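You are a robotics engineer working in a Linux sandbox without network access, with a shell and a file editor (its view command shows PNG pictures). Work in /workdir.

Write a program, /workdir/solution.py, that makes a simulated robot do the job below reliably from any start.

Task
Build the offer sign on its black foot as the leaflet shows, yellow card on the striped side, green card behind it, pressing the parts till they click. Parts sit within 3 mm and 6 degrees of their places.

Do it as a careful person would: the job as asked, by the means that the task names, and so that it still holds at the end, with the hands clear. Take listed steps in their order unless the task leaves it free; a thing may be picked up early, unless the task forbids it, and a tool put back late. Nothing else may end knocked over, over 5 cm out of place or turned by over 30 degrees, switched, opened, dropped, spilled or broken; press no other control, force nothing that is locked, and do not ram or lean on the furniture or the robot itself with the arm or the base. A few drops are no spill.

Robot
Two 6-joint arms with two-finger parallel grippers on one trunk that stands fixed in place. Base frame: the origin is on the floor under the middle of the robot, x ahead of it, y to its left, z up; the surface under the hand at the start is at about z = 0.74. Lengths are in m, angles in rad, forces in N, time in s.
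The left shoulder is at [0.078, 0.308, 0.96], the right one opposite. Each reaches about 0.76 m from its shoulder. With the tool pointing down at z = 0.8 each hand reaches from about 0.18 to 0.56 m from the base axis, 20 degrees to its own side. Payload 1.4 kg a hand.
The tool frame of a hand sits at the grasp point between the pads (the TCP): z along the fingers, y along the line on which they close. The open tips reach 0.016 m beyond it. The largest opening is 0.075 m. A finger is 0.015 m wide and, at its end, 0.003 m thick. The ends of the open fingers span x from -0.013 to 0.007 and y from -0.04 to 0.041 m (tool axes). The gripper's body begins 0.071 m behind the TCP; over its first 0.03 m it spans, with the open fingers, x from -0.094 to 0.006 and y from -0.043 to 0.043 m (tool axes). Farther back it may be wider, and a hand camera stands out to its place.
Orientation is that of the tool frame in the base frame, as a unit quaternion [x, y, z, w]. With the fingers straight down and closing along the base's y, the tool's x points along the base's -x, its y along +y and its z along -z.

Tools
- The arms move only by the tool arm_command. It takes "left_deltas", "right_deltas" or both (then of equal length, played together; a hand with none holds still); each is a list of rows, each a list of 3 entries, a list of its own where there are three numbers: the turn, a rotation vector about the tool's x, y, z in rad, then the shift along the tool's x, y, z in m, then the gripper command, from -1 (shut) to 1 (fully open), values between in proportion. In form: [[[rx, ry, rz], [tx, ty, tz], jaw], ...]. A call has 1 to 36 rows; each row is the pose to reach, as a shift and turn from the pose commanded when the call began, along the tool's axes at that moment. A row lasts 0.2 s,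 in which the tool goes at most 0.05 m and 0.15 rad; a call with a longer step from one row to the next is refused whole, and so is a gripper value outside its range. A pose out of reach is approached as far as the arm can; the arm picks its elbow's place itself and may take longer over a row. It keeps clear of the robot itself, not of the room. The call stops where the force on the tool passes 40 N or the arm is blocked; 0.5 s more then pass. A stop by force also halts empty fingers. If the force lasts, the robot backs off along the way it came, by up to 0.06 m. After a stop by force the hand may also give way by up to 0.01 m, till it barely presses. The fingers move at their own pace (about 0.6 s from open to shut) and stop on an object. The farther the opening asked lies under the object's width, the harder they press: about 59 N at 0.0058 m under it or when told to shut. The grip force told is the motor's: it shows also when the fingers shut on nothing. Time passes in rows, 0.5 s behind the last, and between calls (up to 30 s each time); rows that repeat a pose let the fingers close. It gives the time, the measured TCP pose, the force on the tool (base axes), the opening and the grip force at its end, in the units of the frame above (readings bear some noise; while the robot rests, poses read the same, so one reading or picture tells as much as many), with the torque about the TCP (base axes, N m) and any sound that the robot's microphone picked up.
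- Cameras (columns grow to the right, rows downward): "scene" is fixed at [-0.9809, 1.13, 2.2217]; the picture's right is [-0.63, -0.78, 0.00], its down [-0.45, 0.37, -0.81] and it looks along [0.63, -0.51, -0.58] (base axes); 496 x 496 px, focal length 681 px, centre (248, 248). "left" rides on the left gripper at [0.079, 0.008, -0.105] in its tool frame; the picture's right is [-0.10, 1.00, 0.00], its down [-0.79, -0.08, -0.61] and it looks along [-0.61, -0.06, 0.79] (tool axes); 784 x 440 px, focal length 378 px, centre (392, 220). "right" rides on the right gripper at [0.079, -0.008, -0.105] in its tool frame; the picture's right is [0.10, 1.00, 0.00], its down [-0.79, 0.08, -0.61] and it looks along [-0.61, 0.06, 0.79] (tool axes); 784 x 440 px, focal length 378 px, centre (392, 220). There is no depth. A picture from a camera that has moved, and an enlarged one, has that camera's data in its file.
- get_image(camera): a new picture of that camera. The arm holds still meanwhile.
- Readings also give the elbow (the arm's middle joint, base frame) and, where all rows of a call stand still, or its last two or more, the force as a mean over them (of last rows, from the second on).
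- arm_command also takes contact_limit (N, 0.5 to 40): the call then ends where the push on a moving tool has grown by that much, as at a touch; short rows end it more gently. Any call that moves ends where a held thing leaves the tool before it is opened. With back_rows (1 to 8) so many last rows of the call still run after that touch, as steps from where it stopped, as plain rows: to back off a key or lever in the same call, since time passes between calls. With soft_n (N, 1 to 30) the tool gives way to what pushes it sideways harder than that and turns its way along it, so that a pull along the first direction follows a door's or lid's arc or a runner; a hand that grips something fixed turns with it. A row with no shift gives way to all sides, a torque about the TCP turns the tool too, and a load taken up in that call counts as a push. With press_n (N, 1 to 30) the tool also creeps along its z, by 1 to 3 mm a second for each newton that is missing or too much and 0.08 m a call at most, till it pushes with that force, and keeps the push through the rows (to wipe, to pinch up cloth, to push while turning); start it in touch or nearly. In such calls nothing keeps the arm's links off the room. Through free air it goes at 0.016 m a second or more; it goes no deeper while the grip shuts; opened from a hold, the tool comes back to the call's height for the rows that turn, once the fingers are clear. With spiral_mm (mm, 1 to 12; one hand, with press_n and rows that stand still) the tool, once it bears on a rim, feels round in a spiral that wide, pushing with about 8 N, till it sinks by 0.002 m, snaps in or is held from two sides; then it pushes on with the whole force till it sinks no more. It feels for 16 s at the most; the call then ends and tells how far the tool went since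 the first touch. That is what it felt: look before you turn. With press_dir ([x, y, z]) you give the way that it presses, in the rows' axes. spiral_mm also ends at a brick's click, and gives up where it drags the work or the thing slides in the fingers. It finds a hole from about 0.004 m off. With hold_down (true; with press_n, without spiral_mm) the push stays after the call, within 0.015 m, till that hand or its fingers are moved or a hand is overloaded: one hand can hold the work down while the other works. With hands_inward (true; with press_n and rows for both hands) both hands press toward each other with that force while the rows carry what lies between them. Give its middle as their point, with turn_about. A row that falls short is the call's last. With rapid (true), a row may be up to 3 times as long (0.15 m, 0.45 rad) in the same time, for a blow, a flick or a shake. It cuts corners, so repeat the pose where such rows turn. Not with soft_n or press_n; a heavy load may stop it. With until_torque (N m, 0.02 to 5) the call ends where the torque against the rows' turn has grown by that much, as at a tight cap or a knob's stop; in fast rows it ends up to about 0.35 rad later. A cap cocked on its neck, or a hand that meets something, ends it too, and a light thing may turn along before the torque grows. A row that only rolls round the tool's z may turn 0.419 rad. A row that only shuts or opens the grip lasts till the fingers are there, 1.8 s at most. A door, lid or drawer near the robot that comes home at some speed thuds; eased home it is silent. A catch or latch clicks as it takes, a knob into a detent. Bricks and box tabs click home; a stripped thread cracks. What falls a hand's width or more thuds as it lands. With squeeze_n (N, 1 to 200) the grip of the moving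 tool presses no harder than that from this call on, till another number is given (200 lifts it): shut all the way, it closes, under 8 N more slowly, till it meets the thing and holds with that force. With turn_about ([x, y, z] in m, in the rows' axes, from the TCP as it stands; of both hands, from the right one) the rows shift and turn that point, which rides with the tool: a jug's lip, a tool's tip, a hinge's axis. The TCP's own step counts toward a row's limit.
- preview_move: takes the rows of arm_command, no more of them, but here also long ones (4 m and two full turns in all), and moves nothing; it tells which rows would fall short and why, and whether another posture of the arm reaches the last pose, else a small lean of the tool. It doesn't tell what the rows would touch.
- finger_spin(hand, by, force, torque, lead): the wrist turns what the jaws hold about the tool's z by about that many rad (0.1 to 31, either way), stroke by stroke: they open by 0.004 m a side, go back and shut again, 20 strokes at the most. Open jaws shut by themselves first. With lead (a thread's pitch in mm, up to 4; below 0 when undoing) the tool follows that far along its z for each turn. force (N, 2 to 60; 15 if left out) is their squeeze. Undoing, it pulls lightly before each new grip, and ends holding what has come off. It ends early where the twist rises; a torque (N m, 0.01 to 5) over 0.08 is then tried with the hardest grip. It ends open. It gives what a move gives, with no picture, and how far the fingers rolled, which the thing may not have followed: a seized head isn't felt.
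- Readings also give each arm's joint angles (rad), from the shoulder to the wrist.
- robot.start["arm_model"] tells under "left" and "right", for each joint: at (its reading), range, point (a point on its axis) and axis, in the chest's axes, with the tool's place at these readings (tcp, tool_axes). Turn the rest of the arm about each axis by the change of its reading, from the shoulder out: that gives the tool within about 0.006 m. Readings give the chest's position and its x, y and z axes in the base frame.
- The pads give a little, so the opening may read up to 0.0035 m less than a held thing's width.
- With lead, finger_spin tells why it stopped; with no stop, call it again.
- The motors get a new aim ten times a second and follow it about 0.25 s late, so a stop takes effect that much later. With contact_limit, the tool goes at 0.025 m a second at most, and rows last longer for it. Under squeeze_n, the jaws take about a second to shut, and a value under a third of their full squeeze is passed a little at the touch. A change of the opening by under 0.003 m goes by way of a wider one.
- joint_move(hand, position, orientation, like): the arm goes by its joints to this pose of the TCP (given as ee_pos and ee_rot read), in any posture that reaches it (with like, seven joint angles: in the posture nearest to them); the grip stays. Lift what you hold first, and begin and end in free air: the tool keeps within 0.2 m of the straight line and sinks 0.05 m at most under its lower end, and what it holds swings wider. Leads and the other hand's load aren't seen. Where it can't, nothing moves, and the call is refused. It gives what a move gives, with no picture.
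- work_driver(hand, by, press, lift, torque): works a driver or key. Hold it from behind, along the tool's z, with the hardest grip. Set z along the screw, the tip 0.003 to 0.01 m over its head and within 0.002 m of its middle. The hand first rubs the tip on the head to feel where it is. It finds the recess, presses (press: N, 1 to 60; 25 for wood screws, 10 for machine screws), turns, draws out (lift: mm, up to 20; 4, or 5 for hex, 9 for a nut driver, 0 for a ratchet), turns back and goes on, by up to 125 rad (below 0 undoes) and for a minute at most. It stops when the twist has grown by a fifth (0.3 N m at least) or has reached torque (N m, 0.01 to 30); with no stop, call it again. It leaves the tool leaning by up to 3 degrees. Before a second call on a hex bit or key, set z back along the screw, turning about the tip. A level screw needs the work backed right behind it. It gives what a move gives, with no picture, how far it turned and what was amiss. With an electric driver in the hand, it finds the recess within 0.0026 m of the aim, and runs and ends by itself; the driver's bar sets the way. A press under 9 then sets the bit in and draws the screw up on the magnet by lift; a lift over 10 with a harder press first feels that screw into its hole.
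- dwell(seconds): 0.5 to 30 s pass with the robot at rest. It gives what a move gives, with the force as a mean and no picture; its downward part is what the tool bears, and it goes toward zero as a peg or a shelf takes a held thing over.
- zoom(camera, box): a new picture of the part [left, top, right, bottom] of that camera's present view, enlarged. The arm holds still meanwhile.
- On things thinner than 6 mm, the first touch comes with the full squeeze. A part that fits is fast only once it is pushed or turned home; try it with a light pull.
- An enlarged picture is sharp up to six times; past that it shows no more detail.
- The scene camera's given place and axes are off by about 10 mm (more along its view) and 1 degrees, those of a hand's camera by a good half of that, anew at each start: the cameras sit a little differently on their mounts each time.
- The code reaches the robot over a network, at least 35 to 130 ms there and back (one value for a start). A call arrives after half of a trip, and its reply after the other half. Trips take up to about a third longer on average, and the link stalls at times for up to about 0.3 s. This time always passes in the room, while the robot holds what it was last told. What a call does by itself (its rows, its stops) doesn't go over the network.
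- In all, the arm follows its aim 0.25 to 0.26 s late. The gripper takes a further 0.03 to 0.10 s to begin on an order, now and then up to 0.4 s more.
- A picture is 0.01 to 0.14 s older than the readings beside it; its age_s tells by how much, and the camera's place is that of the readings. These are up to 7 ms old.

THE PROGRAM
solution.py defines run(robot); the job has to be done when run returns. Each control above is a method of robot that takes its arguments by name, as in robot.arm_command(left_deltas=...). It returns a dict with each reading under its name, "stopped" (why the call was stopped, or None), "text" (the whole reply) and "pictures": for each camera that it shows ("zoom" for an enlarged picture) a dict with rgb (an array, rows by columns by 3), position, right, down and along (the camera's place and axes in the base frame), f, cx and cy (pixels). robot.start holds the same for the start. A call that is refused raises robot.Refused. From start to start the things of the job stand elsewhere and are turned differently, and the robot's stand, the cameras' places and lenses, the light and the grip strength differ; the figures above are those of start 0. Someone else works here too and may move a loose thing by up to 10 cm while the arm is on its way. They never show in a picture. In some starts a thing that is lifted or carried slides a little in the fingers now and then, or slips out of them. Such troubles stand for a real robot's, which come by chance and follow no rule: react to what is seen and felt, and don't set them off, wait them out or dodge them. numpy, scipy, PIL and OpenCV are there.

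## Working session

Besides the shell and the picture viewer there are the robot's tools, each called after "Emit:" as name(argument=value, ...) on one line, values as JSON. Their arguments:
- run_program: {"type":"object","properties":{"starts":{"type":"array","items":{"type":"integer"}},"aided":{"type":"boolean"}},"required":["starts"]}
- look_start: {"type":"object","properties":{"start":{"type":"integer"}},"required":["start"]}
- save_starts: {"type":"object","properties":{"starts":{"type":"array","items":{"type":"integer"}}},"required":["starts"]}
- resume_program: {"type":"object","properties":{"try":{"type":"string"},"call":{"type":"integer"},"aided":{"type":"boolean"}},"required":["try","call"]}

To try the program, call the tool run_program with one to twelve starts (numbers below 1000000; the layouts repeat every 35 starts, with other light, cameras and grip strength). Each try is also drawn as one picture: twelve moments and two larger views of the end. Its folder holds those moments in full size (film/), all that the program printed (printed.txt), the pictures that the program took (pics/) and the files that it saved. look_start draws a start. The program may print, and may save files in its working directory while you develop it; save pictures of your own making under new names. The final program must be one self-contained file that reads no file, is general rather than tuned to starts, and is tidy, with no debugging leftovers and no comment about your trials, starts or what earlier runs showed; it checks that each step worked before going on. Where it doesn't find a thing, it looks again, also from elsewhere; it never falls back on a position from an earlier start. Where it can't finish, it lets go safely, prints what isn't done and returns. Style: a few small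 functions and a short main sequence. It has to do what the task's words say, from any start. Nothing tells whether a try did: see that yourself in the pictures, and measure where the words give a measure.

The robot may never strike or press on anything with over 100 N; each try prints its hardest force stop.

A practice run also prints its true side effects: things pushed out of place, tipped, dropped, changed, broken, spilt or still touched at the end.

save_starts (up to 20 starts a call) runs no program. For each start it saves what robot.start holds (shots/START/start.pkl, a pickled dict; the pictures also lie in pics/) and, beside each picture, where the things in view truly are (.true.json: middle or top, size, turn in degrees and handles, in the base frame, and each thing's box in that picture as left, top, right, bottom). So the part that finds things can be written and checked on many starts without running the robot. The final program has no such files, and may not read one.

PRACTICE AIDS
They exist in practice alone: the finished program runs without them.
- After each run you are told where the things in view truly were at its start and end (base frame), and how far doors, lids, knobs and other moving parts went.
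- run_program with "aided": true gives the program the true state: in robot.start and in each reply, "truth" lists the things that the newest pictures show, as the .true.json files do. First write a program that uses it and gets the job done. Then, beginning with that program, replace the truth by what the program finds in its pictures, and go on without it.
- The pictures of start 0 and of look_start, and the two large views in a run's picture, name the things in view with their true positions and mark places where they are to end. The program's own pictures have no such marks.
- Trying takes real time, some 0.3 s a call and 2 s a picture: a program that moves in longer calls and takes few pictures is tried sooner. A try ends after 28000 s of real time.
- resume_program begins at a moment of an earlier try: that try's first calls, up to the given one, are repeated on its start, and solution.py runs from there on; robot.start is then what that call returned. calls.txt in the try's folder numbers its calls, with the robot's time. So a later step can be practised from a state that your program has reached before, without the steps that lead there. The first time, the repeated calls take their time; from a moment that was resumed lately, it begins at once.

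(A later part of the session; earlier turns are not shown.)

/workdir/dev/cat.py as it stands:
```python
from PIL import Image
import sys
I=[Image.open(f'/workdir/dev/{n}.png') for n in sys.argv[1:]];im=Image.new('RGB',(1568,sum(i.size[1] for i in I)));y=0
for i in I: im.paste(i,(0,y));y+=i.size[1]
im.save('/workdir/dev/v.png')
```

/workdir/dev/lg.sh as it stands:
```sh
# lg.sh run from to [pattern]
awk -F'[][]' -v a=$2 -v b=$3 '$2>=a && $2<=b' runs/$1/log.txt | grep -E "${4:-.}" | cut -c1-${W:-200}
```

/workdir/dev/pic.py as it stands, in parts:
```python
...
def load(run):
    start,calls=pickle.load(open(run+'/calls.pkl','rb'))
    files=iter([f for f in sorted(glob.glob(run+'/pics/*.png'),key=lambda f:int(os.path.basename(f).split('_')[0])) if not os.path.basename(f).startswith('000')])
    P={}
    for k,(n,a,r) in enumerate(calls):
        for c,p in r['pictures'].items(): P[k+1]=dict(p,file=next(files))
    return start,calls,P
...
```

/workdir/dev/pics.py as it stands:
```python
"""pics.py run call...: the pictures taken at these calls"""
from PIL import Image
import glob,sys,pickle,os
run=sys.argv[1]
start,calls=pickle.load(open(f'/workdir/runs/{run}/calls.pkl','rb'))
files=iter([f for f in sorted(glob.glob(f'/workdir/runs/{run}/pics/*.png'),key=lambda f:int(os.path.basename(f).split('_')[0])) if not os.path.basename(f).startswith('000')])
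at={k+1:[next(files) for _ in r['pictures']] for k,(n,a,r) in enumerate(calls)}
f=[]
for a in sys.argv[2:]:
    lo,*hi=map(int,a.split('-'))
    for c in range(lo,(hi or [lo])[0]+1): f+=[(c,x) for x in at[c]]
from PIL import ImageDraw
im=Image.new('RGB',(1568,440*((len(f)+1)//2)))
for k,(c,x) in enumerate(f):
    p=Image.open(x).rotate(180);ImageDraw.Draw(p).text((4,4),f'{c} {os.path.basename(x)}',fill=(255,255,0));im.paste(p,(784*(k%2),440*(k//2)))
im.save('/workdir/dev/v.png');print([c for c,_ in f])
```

View /workdir/dev/v.png

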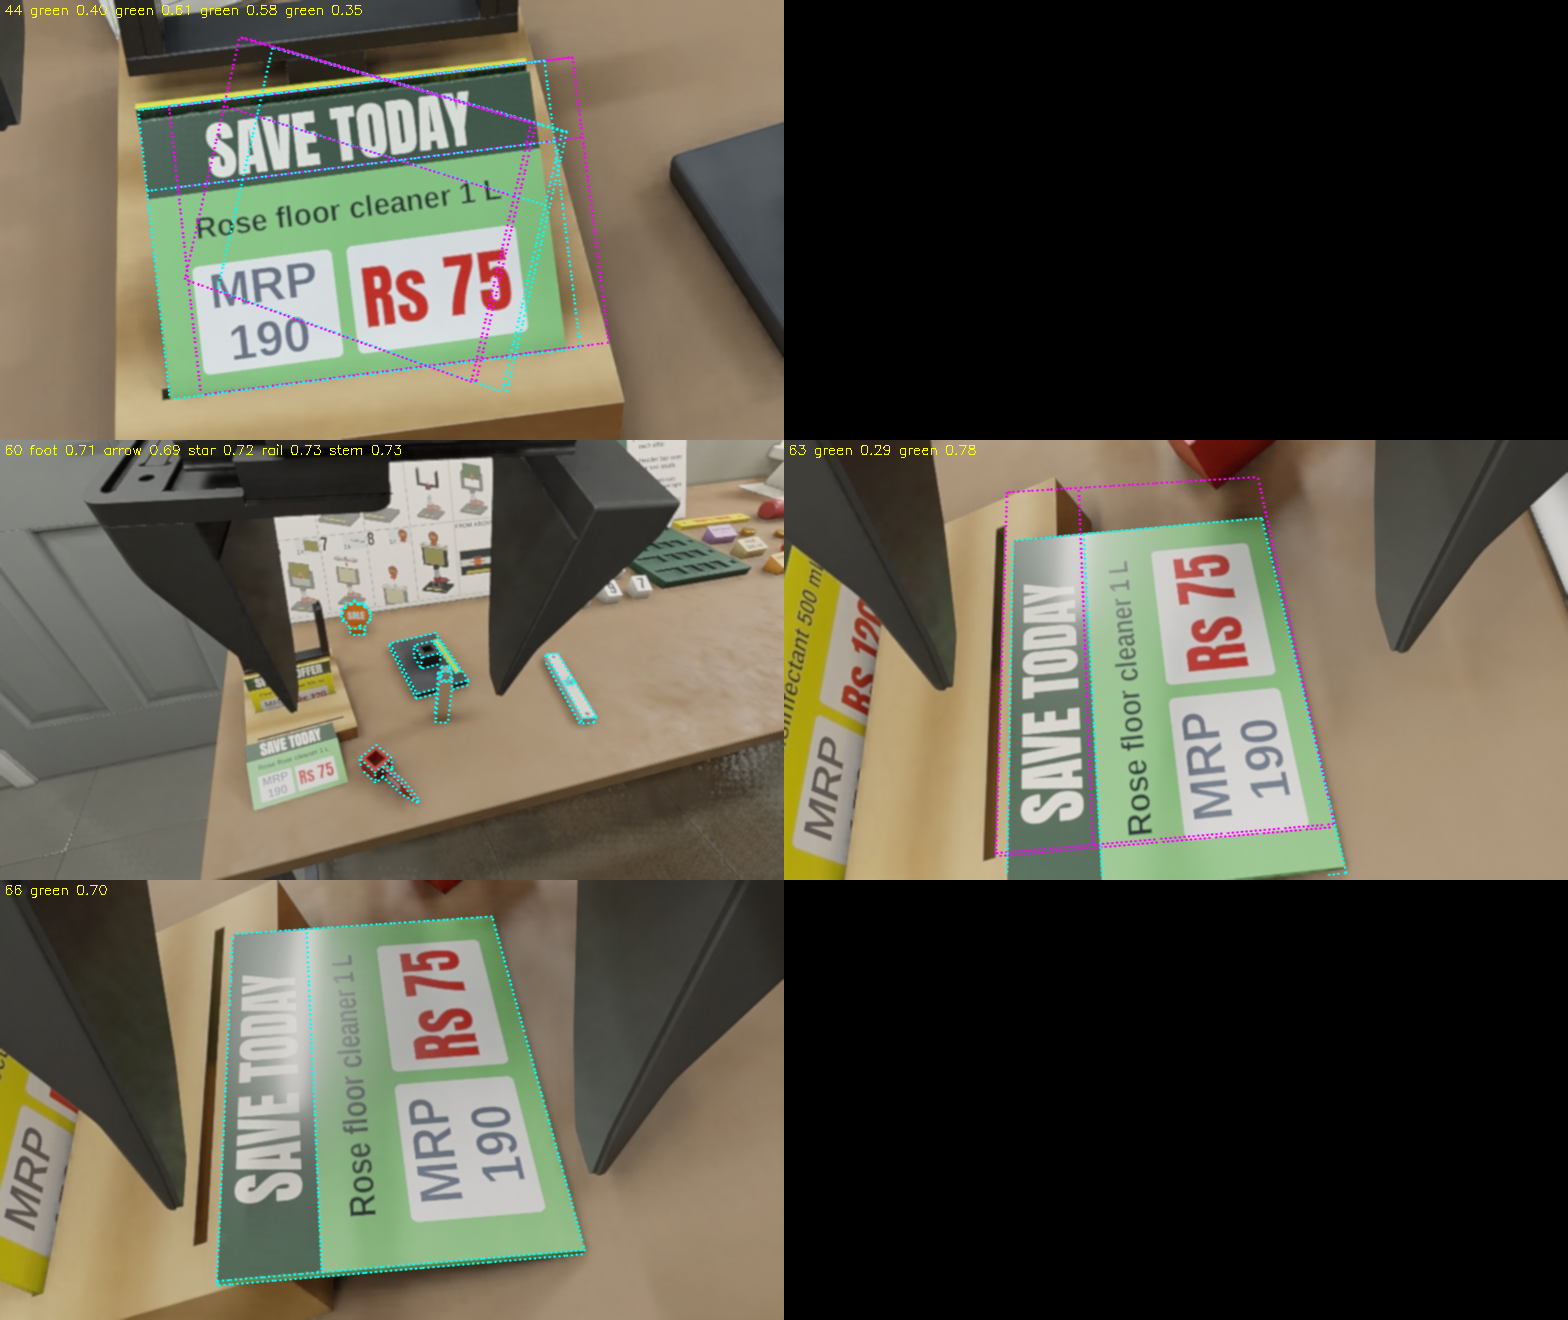

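```bash
cd /workdir && python3 - <<'E'
import pickle,numpy as np
s,c=pickle.load(open('runs/044_start6/calls.pkl','rb'))
for k in list(range(46,54))+list(range(66,72)):
    n,a,r=c[k]
    if n=='arm_command':print(k+1,list(a)[0][:5],len(list(a.values())[0]),r['right_ee_pos'],r['right_contact_force'])
E
W=150 sh dev/lg.sh 044_start9 64 73 'fit . f.... green|settle|gripped|STEP|shifted'; python3 dev/pics.py 044_start6 45 64; cp dev/v.png dev/v1.png; python3 dev/replay.py runs/044_start9 63 64 67 70 72 73; python3 dev/cat.py v1 v
```

```text
47 left_ 13 [0.2702, -0.1399, 1.0402] [0.4, -0.3, -0.5]
48 right 4 [0.2699, -0.1404, 1.0404] [-0.7, -0.2, -0.6]
49 right 19 [0.476, -0.1195, 0.8056] [-0.7, -0.4, 0.3]
50 right 10 [0.4762, -0.1166, 0.7774] [0.5, -0.1, 1.6]
51 right 21 [0.5205, -0.1305, 0.7659] [-1.2, -0.7, 2.0]
52 right 8 [0.5398, -0.1363, 0.808] [0.0, -0.6, -0.3]
53 right 4 [0.5405, -0.1366, 0.8105] [1.5, 0.8, 0.2]
54 right 15 [0.2717, -0.1397, 1.0393] [0.9, -0.2, 0.5]
67 right 4 [0.2701, -0.14, 1.0392] [-0.4, -0.2, 0.2]
68 right 14 [0.4848, -0.1171, 0.8039] [-0.1, -0.2, 1.1]
69 right 10 [0.4832, -0.1167, 0.7725] [0.6, -0.3, -0.2]
70 right 16 [0.4981, -0.1212, 0.768] [-4.0, 1.0, 6.0]
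71 right 9 [0.5202, -0.1289, 0.8071] [-1.0, -0.8, 0.6]
72 right 4 [0.5206, -0.1292, 0.8094] [-0.1, -0.5, -0.5]
[64]     fit r f2026 green card q0.68 sh0.41 n120 su18 e1.73
[67] STEP green card 1.0 right [0.    0.    0.078] 35
[71]     settle [-0.76 -0.62  0.86] 0.07
[45, 64]
```

View /workdir/dev/v.png

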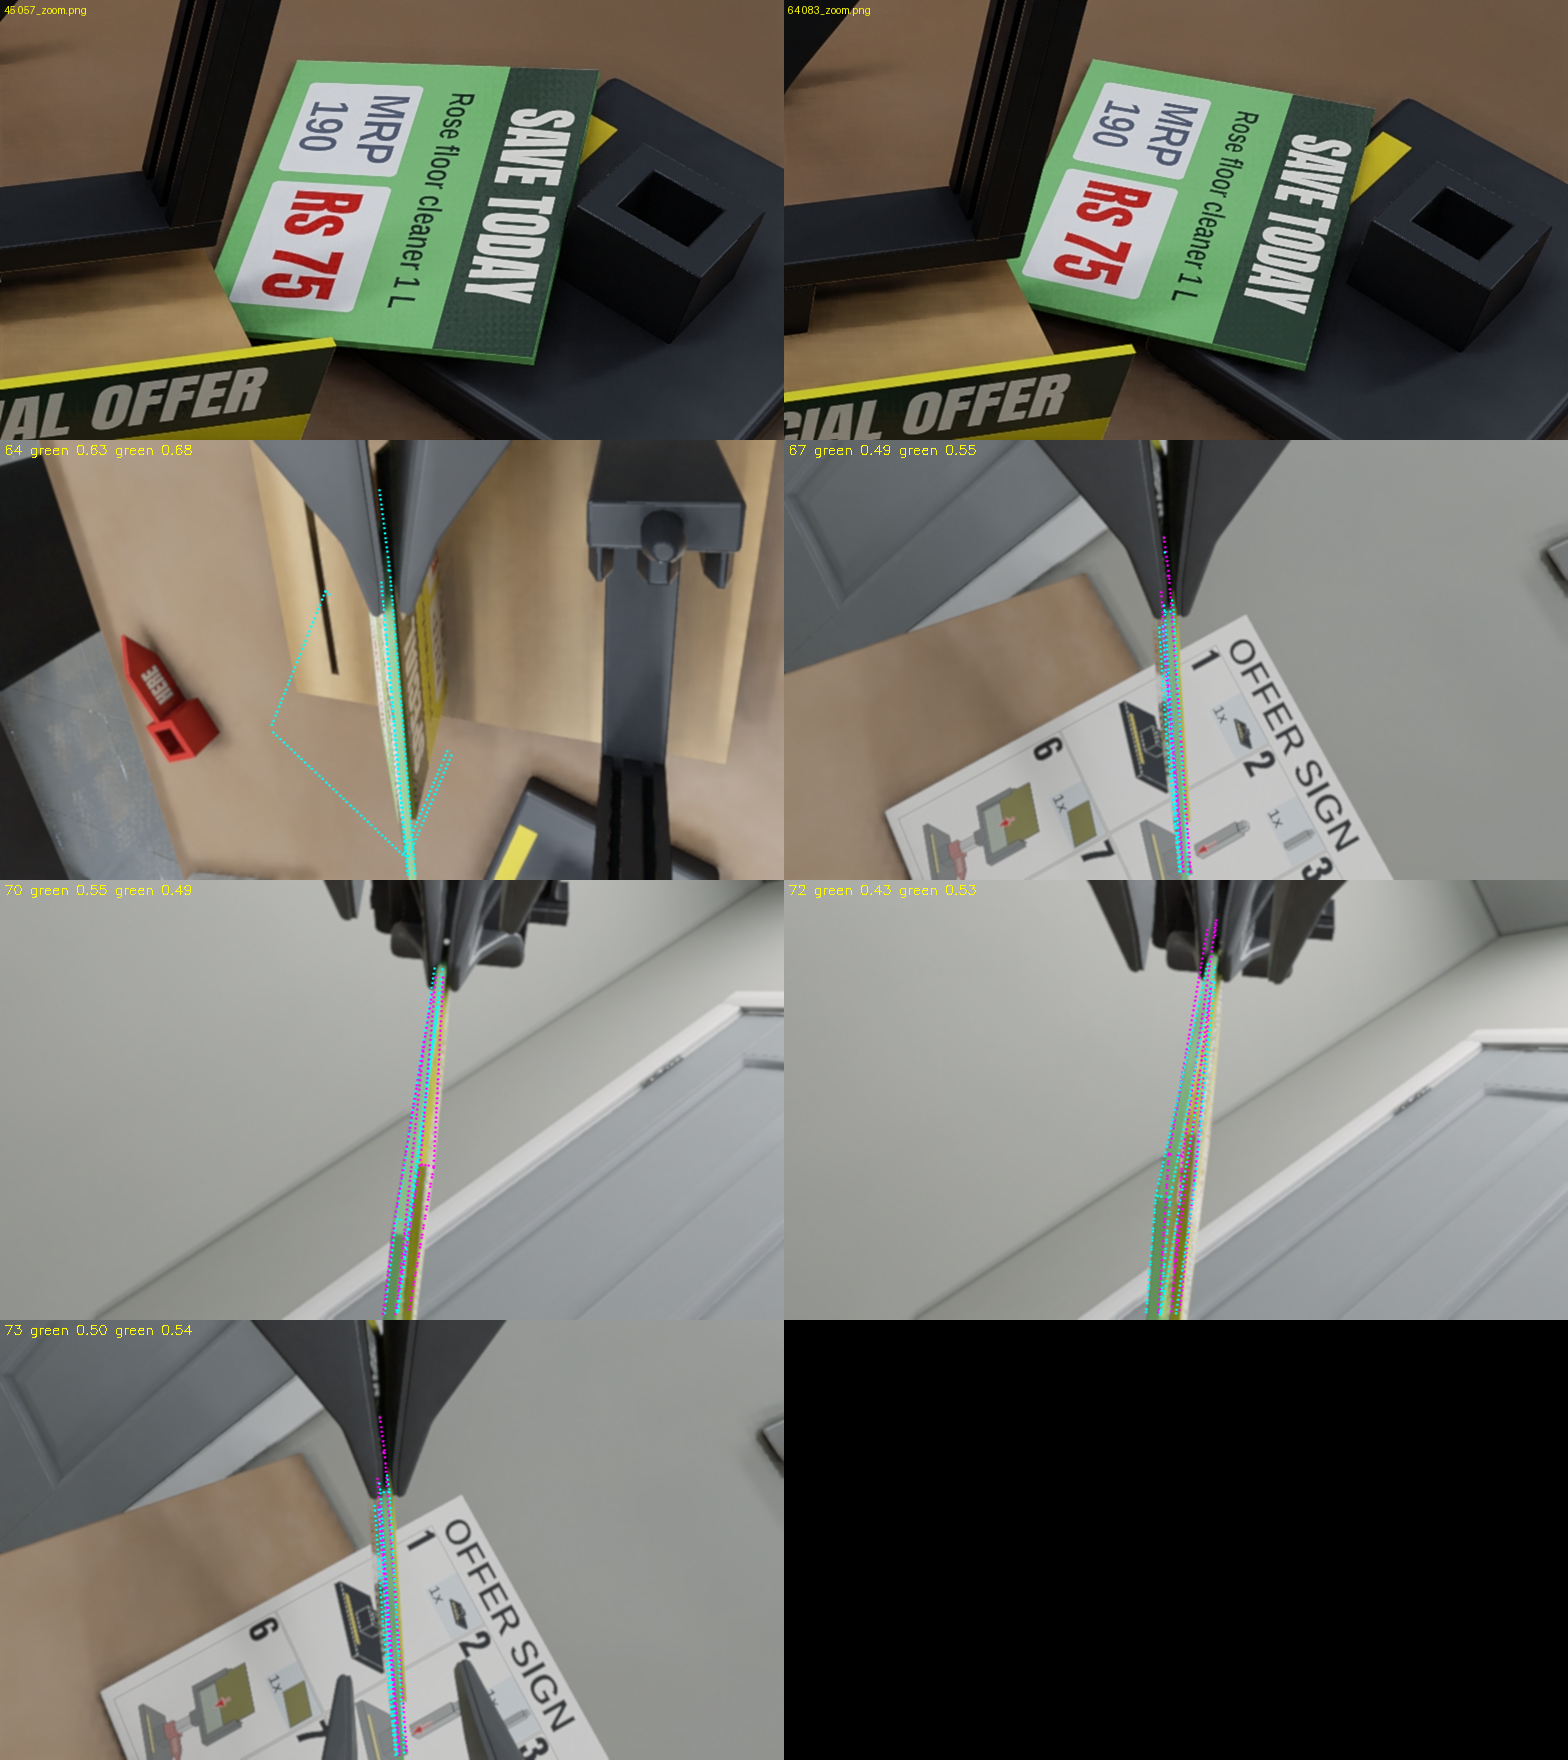

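```bash
cd /workdir && wc -l src/*.py && cat src/i_job.py
```

```text
  159 src/a_geom.py
  125 src/b_shape.py
  104 src/c_parts.py
  190 src/d_see.py
  128 src/e_world.py
  177 src/f_rig.py
  224 src/g_find.py
  301 src/h_plan.py
  405 src/i_job.py
 1813 total
# ---------------------------------------------------------------- looking

IN_HAND = spread(1.5, 0.3, 1.5, 0.5, 2, 0.5)
SLIDE = spread(6, 0.5, 6, 1, 10, 1)
PUSHED = spread(15, 15, 0.3, 0.1, 0.1, 10)
SEATED = spread(0.5, 0.5, 1, 0.8, 0.8, 1.5)
ASKEW = spread(1.5, 1.5, 5, 3, 3, 4)
FOOT_WEIGHT = 8.5
ATTEMPTS = 7


def corners(world, names, margin=0.008):
    points = np.vstack([apply(world.where(name), SHAPES[name].corners) for name in names])
    return np.vstack([points + margin * UP, points - margin * UP])


def look(rig, sides, names, framed=None):
    """Measures these things, each after what it rests on, in one picture from each of these hands."""
    world, seen = rig.world, {}
    pictures = [rig.shoot(side, corners(world, framed or names)) for side in sides]
    for name in [thing for name in names for thing in world.stack(name)]:
        if name not in seen:
            base = world.base[name]
            seen[name] = rig.measure(pictures, name, SLIDE if base in SIDES else PUSHED if base is None else ASKEW)
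    return seen


def survey(rig):
    world = rig.world
    for name, (place, doubt) in ON_BLOCK.items():
        world.put(name, 'block', pose(place), doubt)
    find(rig, list(BEACONS))
    look(rig, SIDES, list(ON_BLOCK), list(ON_BLOCK) + ['block'])
    rig.room.append((LEAFLET, pose((corners(world, world.scene())[:, 0].max() + 0.02, 0, 0))))


# ---------------------------------------------------------------- taking and moving

def withdrawn(rig, side, tool, distance):
    """The tool pose drawn back by this distance, as far as the arm reaches: upward, or along the fingers if it came that way."""
    way = -tool[:3, 2] if rig.axial[side] else UP
    while distance > 0.01 and room(rig.world.joints_for(side, pose(distance * way) @ tool)) < 0.02:
        distance -= 0.005
    return pose(distance * way) @ tool


def withdraw(rig, side, distance, pace):
    rig.glide(side, withdrawn(rig, side, rig.world.where(side), distance), pace)


def approach(rig, grasp, stop):
    """Brings the open hand to the part, looking at it on the way, till it is this far short of the grip."""
    world, side, name = rig.world, grasp.side, grasp.name
    planned = world.where(name)
    rig.grip(side, min(OPEN, grasp.width + JAW_ROOM))
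    rig.travel(side, world.joints_for(side, withdrawn(rig, side, planned @ grasp.grip, WAY_IN)))
    for distance in (0.022, stop, stop):
        seen = any(any(look(rig, [eye], [name], world.stack(name)[-2:]).values()) for eye in (side, OTHER[side]))
        moved, turned = gap(planned, world.where(name))
        if not seen or moved > 0.015 or turned > 12 * DEG:
            raise Trouble(f'the {name} is not where it was')
        tool = withdrawn(rig, side, world.where(name) @ grasp.grip, distance)
        if gap(world.where(side), tool)[0] > 4 * MM:
            rig.glide(side, tool, 0.008)
        rig.settle(side, tool, 0.8 * MM if distance == stop else 2 * MM)


def close_on(rig, grasp):
    """Takes hold of a part; for one that lies flat the fingertips go right down onto the table."""
    world, side, name = rig.world, grasp.side, grasp.name
    if grasp.cost == np.inf:
        raise Trouble(f'no way to take hold of the {name}')
    log('STEP', name, round(grasp.cost, 1), grasp.side, grasp.grip[:3, 3], round(np.arctan2(-grasp.grip[2, 0], -grasp.grip[2, 2]) / DEG))  #D
    rig.tried.append(grasp)
    rig.axial[side], flat = grasp.axial, apply(world.where(name) @ grasp.grip, (0, 0, 0.008))[2] < TABLE + 0.012 and grasp.width > 0.07
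    if not world.carrier(name):
        rig.travel(OTHER[side], HOME[OTHER[side]])
    approach(rig, grasp, 0.004 * flat)
    if flat:
        rig.glide(side, drawn_back(world.where(name) @ grasp.grip, -0.006), 0.002)
    rig.grip(side, 0.0)
    log('gripped', name, world.width[side])  #D
    if not -0.004 < world.width[side] - grasp.width < 0.002:
        raise Trouble(f'the fingers missed the {name}')
    world.put(name, side, inv(grasp.turn @ grasp.grip), IN_HAND * (1 + grasp.axial))
    rig.holding = grasp._replace(grip=grasp.turn @ grasp.grip)


def take(rig, grasp, lift):
    close_on(rig, grasp)
    rig.weight[grasp.side] = FOOT_WEIGHT if grasp.name == 'foot' else 0.0
    withdraw(rig, grasp.side, lift, 0.008)
    look(rig, SIDES, [grasp.name])


def let_go(rig, side):
    rig.weight[side] = 0.0
    rig.drive(side, [rig.world.joints[side]], hold=1)
    rig.grip(side, min(OPEN, rig.world.width[side] + 0.016))
    withdraw(rig, side, 0.045, 0.01)


def hand_over(rig, name):
    """Passes the part to the other hand in mid-air."""
    world, giver = rig.world, rig.world.carrier(name)
    cost, place, grasp = plan_meeting(rig, rig.holding._replace(grip=inv(world.local[name])), seat_of(world, name))
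    if cost == np.inf:
        raise Trouble(f'no way to hand the {name} over')
    log('NOTE meeting', round(cost, 1), place[:3, 3])  #D
    rig.travel(grasp.side, HOME[grasp.side])
    rig.travel(giver, world.joints_for(giver, place @ inv(world.local[name])), 0.03)
    look(rig, [giver], [name])
    close_on(rig, grasp)
    rig.axial[giver] = True
    let_go(rig, giver)
    look(rig, SIDES, [name])
    rig.travel(giver, HOME[giver])


def drag(rig, name):
    """Drags a part that cannot be gripped where it lies, pressing lightly on it with the shut fingertips."""
    side, stroke = plan_drag(rig, name)
    rig.travel(OTHER[side], HOME[OTHER[side]])
    rig.grip(side, 0.0)
    rig.travel(side, rig.world.joints_for(side, raised(stroke[0], 0.03)))
    rig.glide(side, stroke[0], 0.004)
    rig.drive(side, [rig.pushing(side, rig.joints_for(side, tool), -5) for tool in stroke], 0.005)
    rig.glide(side, raised(stroke[-1], 0.04), 0.01)
    rig.grip(side, OPEN)
    find(rig, [name])


def put_down(rig, name, goal):
    """Sets the held part on the table."""
    world, side = rig.world, rig.world.carrier(name)
    rig.travel(side, world.joints_for(side, raised(goal, 0.02) @ inv(world.local[name])), 0.02)
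    look(rig, [side], [name])
    tool = goal @ inv(world.local[name])
    rig.glide(side, raised(tool, 0.004), 0.008)
    rig.settle(side, raised(tool, 0.004), 1.5 * MM)
    rig.glide(side, raised(tool, -0.004), 0.002)
    world.put(name, None, goal, 3 * ON_TABLE)
    let_go(rig, side)
    if not look(rig, [side], [name])[name]:
        raise Trouble(f'the {name} does not stand where it was put')


def set_aside(rig, name):
    """Lays the held part on the nearest free bit of table, upright if its grip allows."""
    world, side, grip = rig.world, rig.world.carrier(name), inv(rig.world.local[name])
    tool = grip if grip[2, 2] < -0.3 else DOWN
    lowest = min(apply(tool @ inv(grip), SHAPES[name].corners)[:, 2].min(), tool[2, 3] - 0.018)
    spots, costs = free_spots(rig, world.scene(), name)
    tools = spots @ raised(tool, 0.002 - lowest)
    costs = costs + strain(world, side, tools) + 10 * norm(tools[:, :2, 3] - world.where(side)[:2, 3])
    tool = next((tool for tool in tools[np.argsort(costs)] if crowding_cost(rig, side, tool, OPEN, placed(world.scene(name))) < 2), None)
    if tool is None:
        raise Trouble(f'no room to lay the {name} down')
    rig.axial[side] = False
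    rig.travel(side, world.joints_for(side, raised(tool, 0.02)), 0.02)
    rig.glide(side, tool, 0.004)
    rig.lose(name)
    let_go(rig, side)


# ---------------------------------------------------------------- setting a part

def seat_of(world, name, height=0.0):
    return world.where(PARTS[name].mate) @ raised(PARTS[name].seat, height)


def offset(world, name):
    """The part's twist away from its seat."""
    return to_twist(inv(seat_of(world, name)) @ world.where(name))


def over_seat(world, name, height):
    """The tool pose that holds the part at this height over its seat."""
    return seat_of(world, name, height) @ inv(world.local[name])


def watch(rig, name):
    """Both cameras measure the part and its mate."""
    mate = PARTS[name].mate
    seen = look(rig, SIDES, [mate, name])
    log('  off', name, (offset(rig.world, name) / spread(1, 1, 1, 1, 1, 1)).round(2),  #D
        (np.sqrt(np.diag(rig.world.between(PARTS[name].mate, name)[1])) / spread(1, 1, 1, 1, 1, 1)).round(2))  #D
    for thing in (mate, name):
        if not seen[thing]:
            raise Trouble(f'the {thing} is not seen where it should be')


def post_watcher(rig, name, across):
    """Posts the free hand's camera where it sees the part and its mate, across that hand's present line of sight."""
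    world, side = rig.world, OTHER[rig.world.carrier(name)]
    points = np.vstack([apply(world.where(thing), SHAPES[thing].dots[::3]) for thing in (name, PARTS[name].mate)])
    points = points[abs(points[:, 2] - world.where(name)[2, 3] + 0.007) < 0.04]
    rig.grip(side, OPEN)
    rig.travel(side, plan_watch(rig, side, points, world.where(across + ' camera')[:3, 3] - points.mean(0)))
    world.loosen(name, 0.5 * IN_HAND)
    watch(rig, name)


def bring(rig, name):
    """Holds the part over its place."""
    world, part, side = rig.world, PARTS[name], rig.world.carrier(name)
    rig.axial[side] = False
    rig.travel(side, world.joints_for(side, over_seat(world, name, part.clear + 0.014)), 0.03)
    post_watcher(rig, name, side)
    rig.glide(side, over_seat(world, name, part.clear + 0.008), 0.005)
    rig.settle(name, seat_of(world, name, part.clear + 0.008), 1.5 * MM)


def sink(rig, name, heights, trim, pace):
    """Aims the held part at these heights over its seat, with a trim for the joints; gives the height that it gets to."""
    world, side = rig.world, rig.world.carrier(name)
    rig.drive(side, [rig.joints_for(side, over_seat(world, name, height)) + trim for height in heights], pace, hold=1)
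    log('  sink' if len(heights) == 1 else '    swoop', round(heights[-1] / MM, 1), (offset(world, name) / spread(1, 1, 1, 1, 1, 1)).round(2), np.round(LAST[side + '_contact_force'], 1), (trim / DEG).round(2))  #D
    return offset(world, name)[2]


def line_up(rig, name, trim, aside):
    """Lowers the part to just over the opening, trimming the command until both cameras see it arrive there.

    It always comes from above, so that the joints' friction is the same as on its way in.
    """
    world, part, side = rig.world, PARTS[name], rig.world.carrier(name)
    hover = part.entry + 0.0025

    def miss():
        off = offset(world, name) - np.r_[aside, hover, 0, 0, 0]
        return max(norm(off[:2]) + part.span * abs(off[5]), 0.3 * abs(off[2]), 0.04 * norm(off[3:5]))
    for k in range(14):
        sink(rig, name, (hover + 0.008, hover), trim, 0.002)
        if miss() < part.play * (1.2 + k / 8) or k % 5 == 4:
            watch(rig, name)
            if miss() < part.play * (1 + k / 8):
                break
        goal = seat_of(world, name, hover) @ pose((*aside, 0)) @ inv(world.local[name])
        trim = trim + 0.6 * (world.joints_for(side, goal) - world.joints[side])
    return trim


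def enter(rig, name):
    """Lowers the part lightly into the opening; where it lands on the rim, it looks from elsewhere and tries again, more and more widely."""
    part, trim = PARTS[name], np.zeros(6)
    for k in range(12):
        trim = line_up(rig, name, trim, 0.1 * MM * k * np.array([np.cos(2.4 * k), np.sin(2.4 * k)]))
        if sink(rig, name, [part.entry - 0.006], trim, 0.7 * MM) < part.entry - 0.0028:
            return trim
        rig.world.loosen(name, 0.15 * IN_HAND)
        if k % 3 == 1:
            sink(rig, name, [part.entry + 0.01], trim, 0.003)
            post_watcher(rig, name, OTHER[rig.world.carrier(name)])
    raise Trouble(f'the {name} would not go in')


def slide_down(rig, name, trim):
    part = PARTS[name]
    for height in np.linspace(part.entry - 0.007, part.short, int((part.entry - part.short) / 0.009) + 1)[1:]:
        if sink(rig, name, [height], trim, 0.003) > height + 0.011:
            raise Trouble(f'the {name} jams')


def press_home(rig, name, catches):
    """Pushes the held part down, harder and harder till so many catches are shut, or lightly if it has none; then lets go."""
    world, side, part = rig.world, rig.world.carrier(name), PARTS[name]
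    q = rig.joints_for(side, over_seat(world, name, part.short))
    for force in (5, 9, 14, 20) if part.snaps else () if part.short else (4,):
        if part.snaps and rig.catches >= catches:
            break
        rig.drive(side, [rig.pushing(side, q, -force, world.where(name)[:3, 3])], 0.003, hold=2)
        log('  press', force, (offset(world, name) / spread(1, 1, 1, 1, 1, 1)).round(2), LAST[side + '_mean force'], rig.catches)  #D
    rig.drive(side, [world.joints[side]], 0.006)
    world.put(name, part.mate, part.seat, SEATED)
    let_go(rig, side)
    watch(rig, name)
    log('SET', name, rig.catches)  #D


def is_seated(world, name, high=0.002):
    off = offset(world, name)
    return not world.carrier(name) and norm(off[:2]) < 0.0025 and abs(off[2]) < high and norm(off[3:]) < 5 * DEG


# ---------------------------------------------------------------- the job

def best_grasp(rig, name):
    seat = seat_of(rig.world, name)
    grasp = plan_grasp(rig, rig.world.scene(), name, seat)
    return grasp if grasp.cost < 30 else min(grasp, plan_pinch(rig, name, seat), key=lambda grasp: grasp.cost)


def fetch(rig, name):
    """Gets the part into a grip in which it can be set, by way of the other hand if it lies awkwardly."""
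    world, part, seat = rig.world, PARTS[name], seat_of(rig.world, name)
    if not world.carrier(name):
        grasp = best_grasp(rig, name)
        if grasp.cost > (20 if world.where(name)[2, 2] < 0.8 else 100):
            drag(rig, name)
            grasp = best_grasp(rig, name)
        take(rig, grasp, max(0.03, part.clear + 0.015 - offset(world, name)[2]) if world.base[name] == part.mate else 0.03)
    for _ in range(4):
        if rig.holding.goal is not None and strain(world, rig.holding.side, raised(seat, part.short) @ rig.holding.grip) < np.inf:
            return
        hand_over(rig, name)
    raise Trouble(f'no grip in which to set the {name}')


def back_off(rig):
    """Draws both hands away from things; a hand that still holds a part keeps it."""
    world = rig.world
    for side in sorted(SIDES, key=lambda side: bool(rig.held(side))):
        if rig.held(side) and world.width[side] < 0.15 * rig.holding.width:
            rig.lose(rig.held(side))
        name = rig.held(side)
        if not name and not rig.jaw[side]:
            rig.weight[side] = 0.0
            rig.grip(side, min(OPEN, world.width[side] + 0.016))
        if name in STEPS and 'foot' in world.base and norm(offset(world, name)[:2]) < 0.01:
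            withdraw(rig, side, max(0.02, PARTS[name].clear + 0.02 - offset(world, name)[2]), 0.006)
        elif clearance(world.arm(side), placed(world.scene(name))) < 0.02:
            withdraw(rig, side, 0.045, 0.006)


def recover(rig, name):
    """Backs off and finds the foot and the part anew; a part that is not seen in the hand is given up and looked for."""
    world = rig.world
    back_off(rig)
    if world.carrier(name):
        world.loosen(name, SLIDE)
        if not look(rig, SIDES, [name])[name]:
            set_aside(rig, name)
    roots = dict.fromkeys(world.stack(thing)[0] for thing in ('foot', name))
    find(rig, [root for root in roots if not world.carrier(root)])
    if not world.carrier(name) and not look(rig, SIDES, [name])[name]:
        find(rig, [name])


def persist(rig, step, name):
    """Does a step; after a mishap it recovers and tries again."""
    for attempt in range(ATTEMPTS):
        try:
            if attempt:
                recover(rig, name)
            return step(rig, name)
        except (Trouble, rig.robot.Refused) as trouble:
            log('TROUBLE', name, trouble)  #D
            if attempt == ATTEMPTS - 1:
                raise


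def place_foot(rig, name):
    """Moves the foot to where both arms can work on it, unless it stands well."""
    if not rig.world.carrier(name) and (move := plan_foot(rig)):
        take(rig, move, 0.02)
    if rig.world.carrier(name):
        put_down(rig, name, rig.holding.goal)


def add_part(rig, name):
    """Sets a part; then it, and any below it, is pressed again while it stands proud or a catch is open."""
    world, catches = rig.world, sum(PARTS[step].snaps for step in STEPS[:STEPS.index(name) + 1])
    if not is_seated(world, name, high=0.006):
        fetch(rig, name)
        bring(rig, name)
        slide_down(rig, name, enter(rig, name))
        press_home(rig, name, catches)
    for thing in [name] + world.stack(PARTS[name].mate)[:0:-1]:
        if not is_seated(world, thing, high=0.006):
            raise Trouble(f'the {thing} is not in its place')
        if not is_seated(world, thing) or PARTS[thing].snaps and rig.catches < catches:
            close_on(rig, plan_regrasp(rig, thing))
            press_home(rig, thing, catches)
    if not is_seated(world, name) or rig.catches < catches:
        raise Trouble(f'the {name} is not home')
    if world.base[name] is None:
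        world.put(name, PARTS[name].mate, PARTS[name].seat, SEATED)


def stand_down(rig):
    """Lays down what is still held and takes both hands out of the way."""
    for side in SIDES:
        try:
            back_off(rig)
            if rig.held(side):
                set_aside(rig, rig.held(side))
            rig.travel(side, HOME[side])
        except (Trouble, rig.robot.Refused) as trouble:
            print(f'The {side} hand stays where it is: {trouble}.')


def run(robot):
    rig, to_do = Rig(robot), list(STEPS)
    try:
        survey(rig)
        persist(rig, place_foot, 'foot')
        while to_do:
            persist(rig, add_part, to_do[0])
            del to_do[0]
        log('FINAL', look(rig, SIDES, STEPS), [name for name in STEPS if not is_seated(rig.world, name)])  #D
        print('The sign is built.')
    except (Trouble, robot.Refused) as trouble:
        print(f'Not set: {", ".join(to_do)} ({trouble}).')
    stand_down(rig)
```

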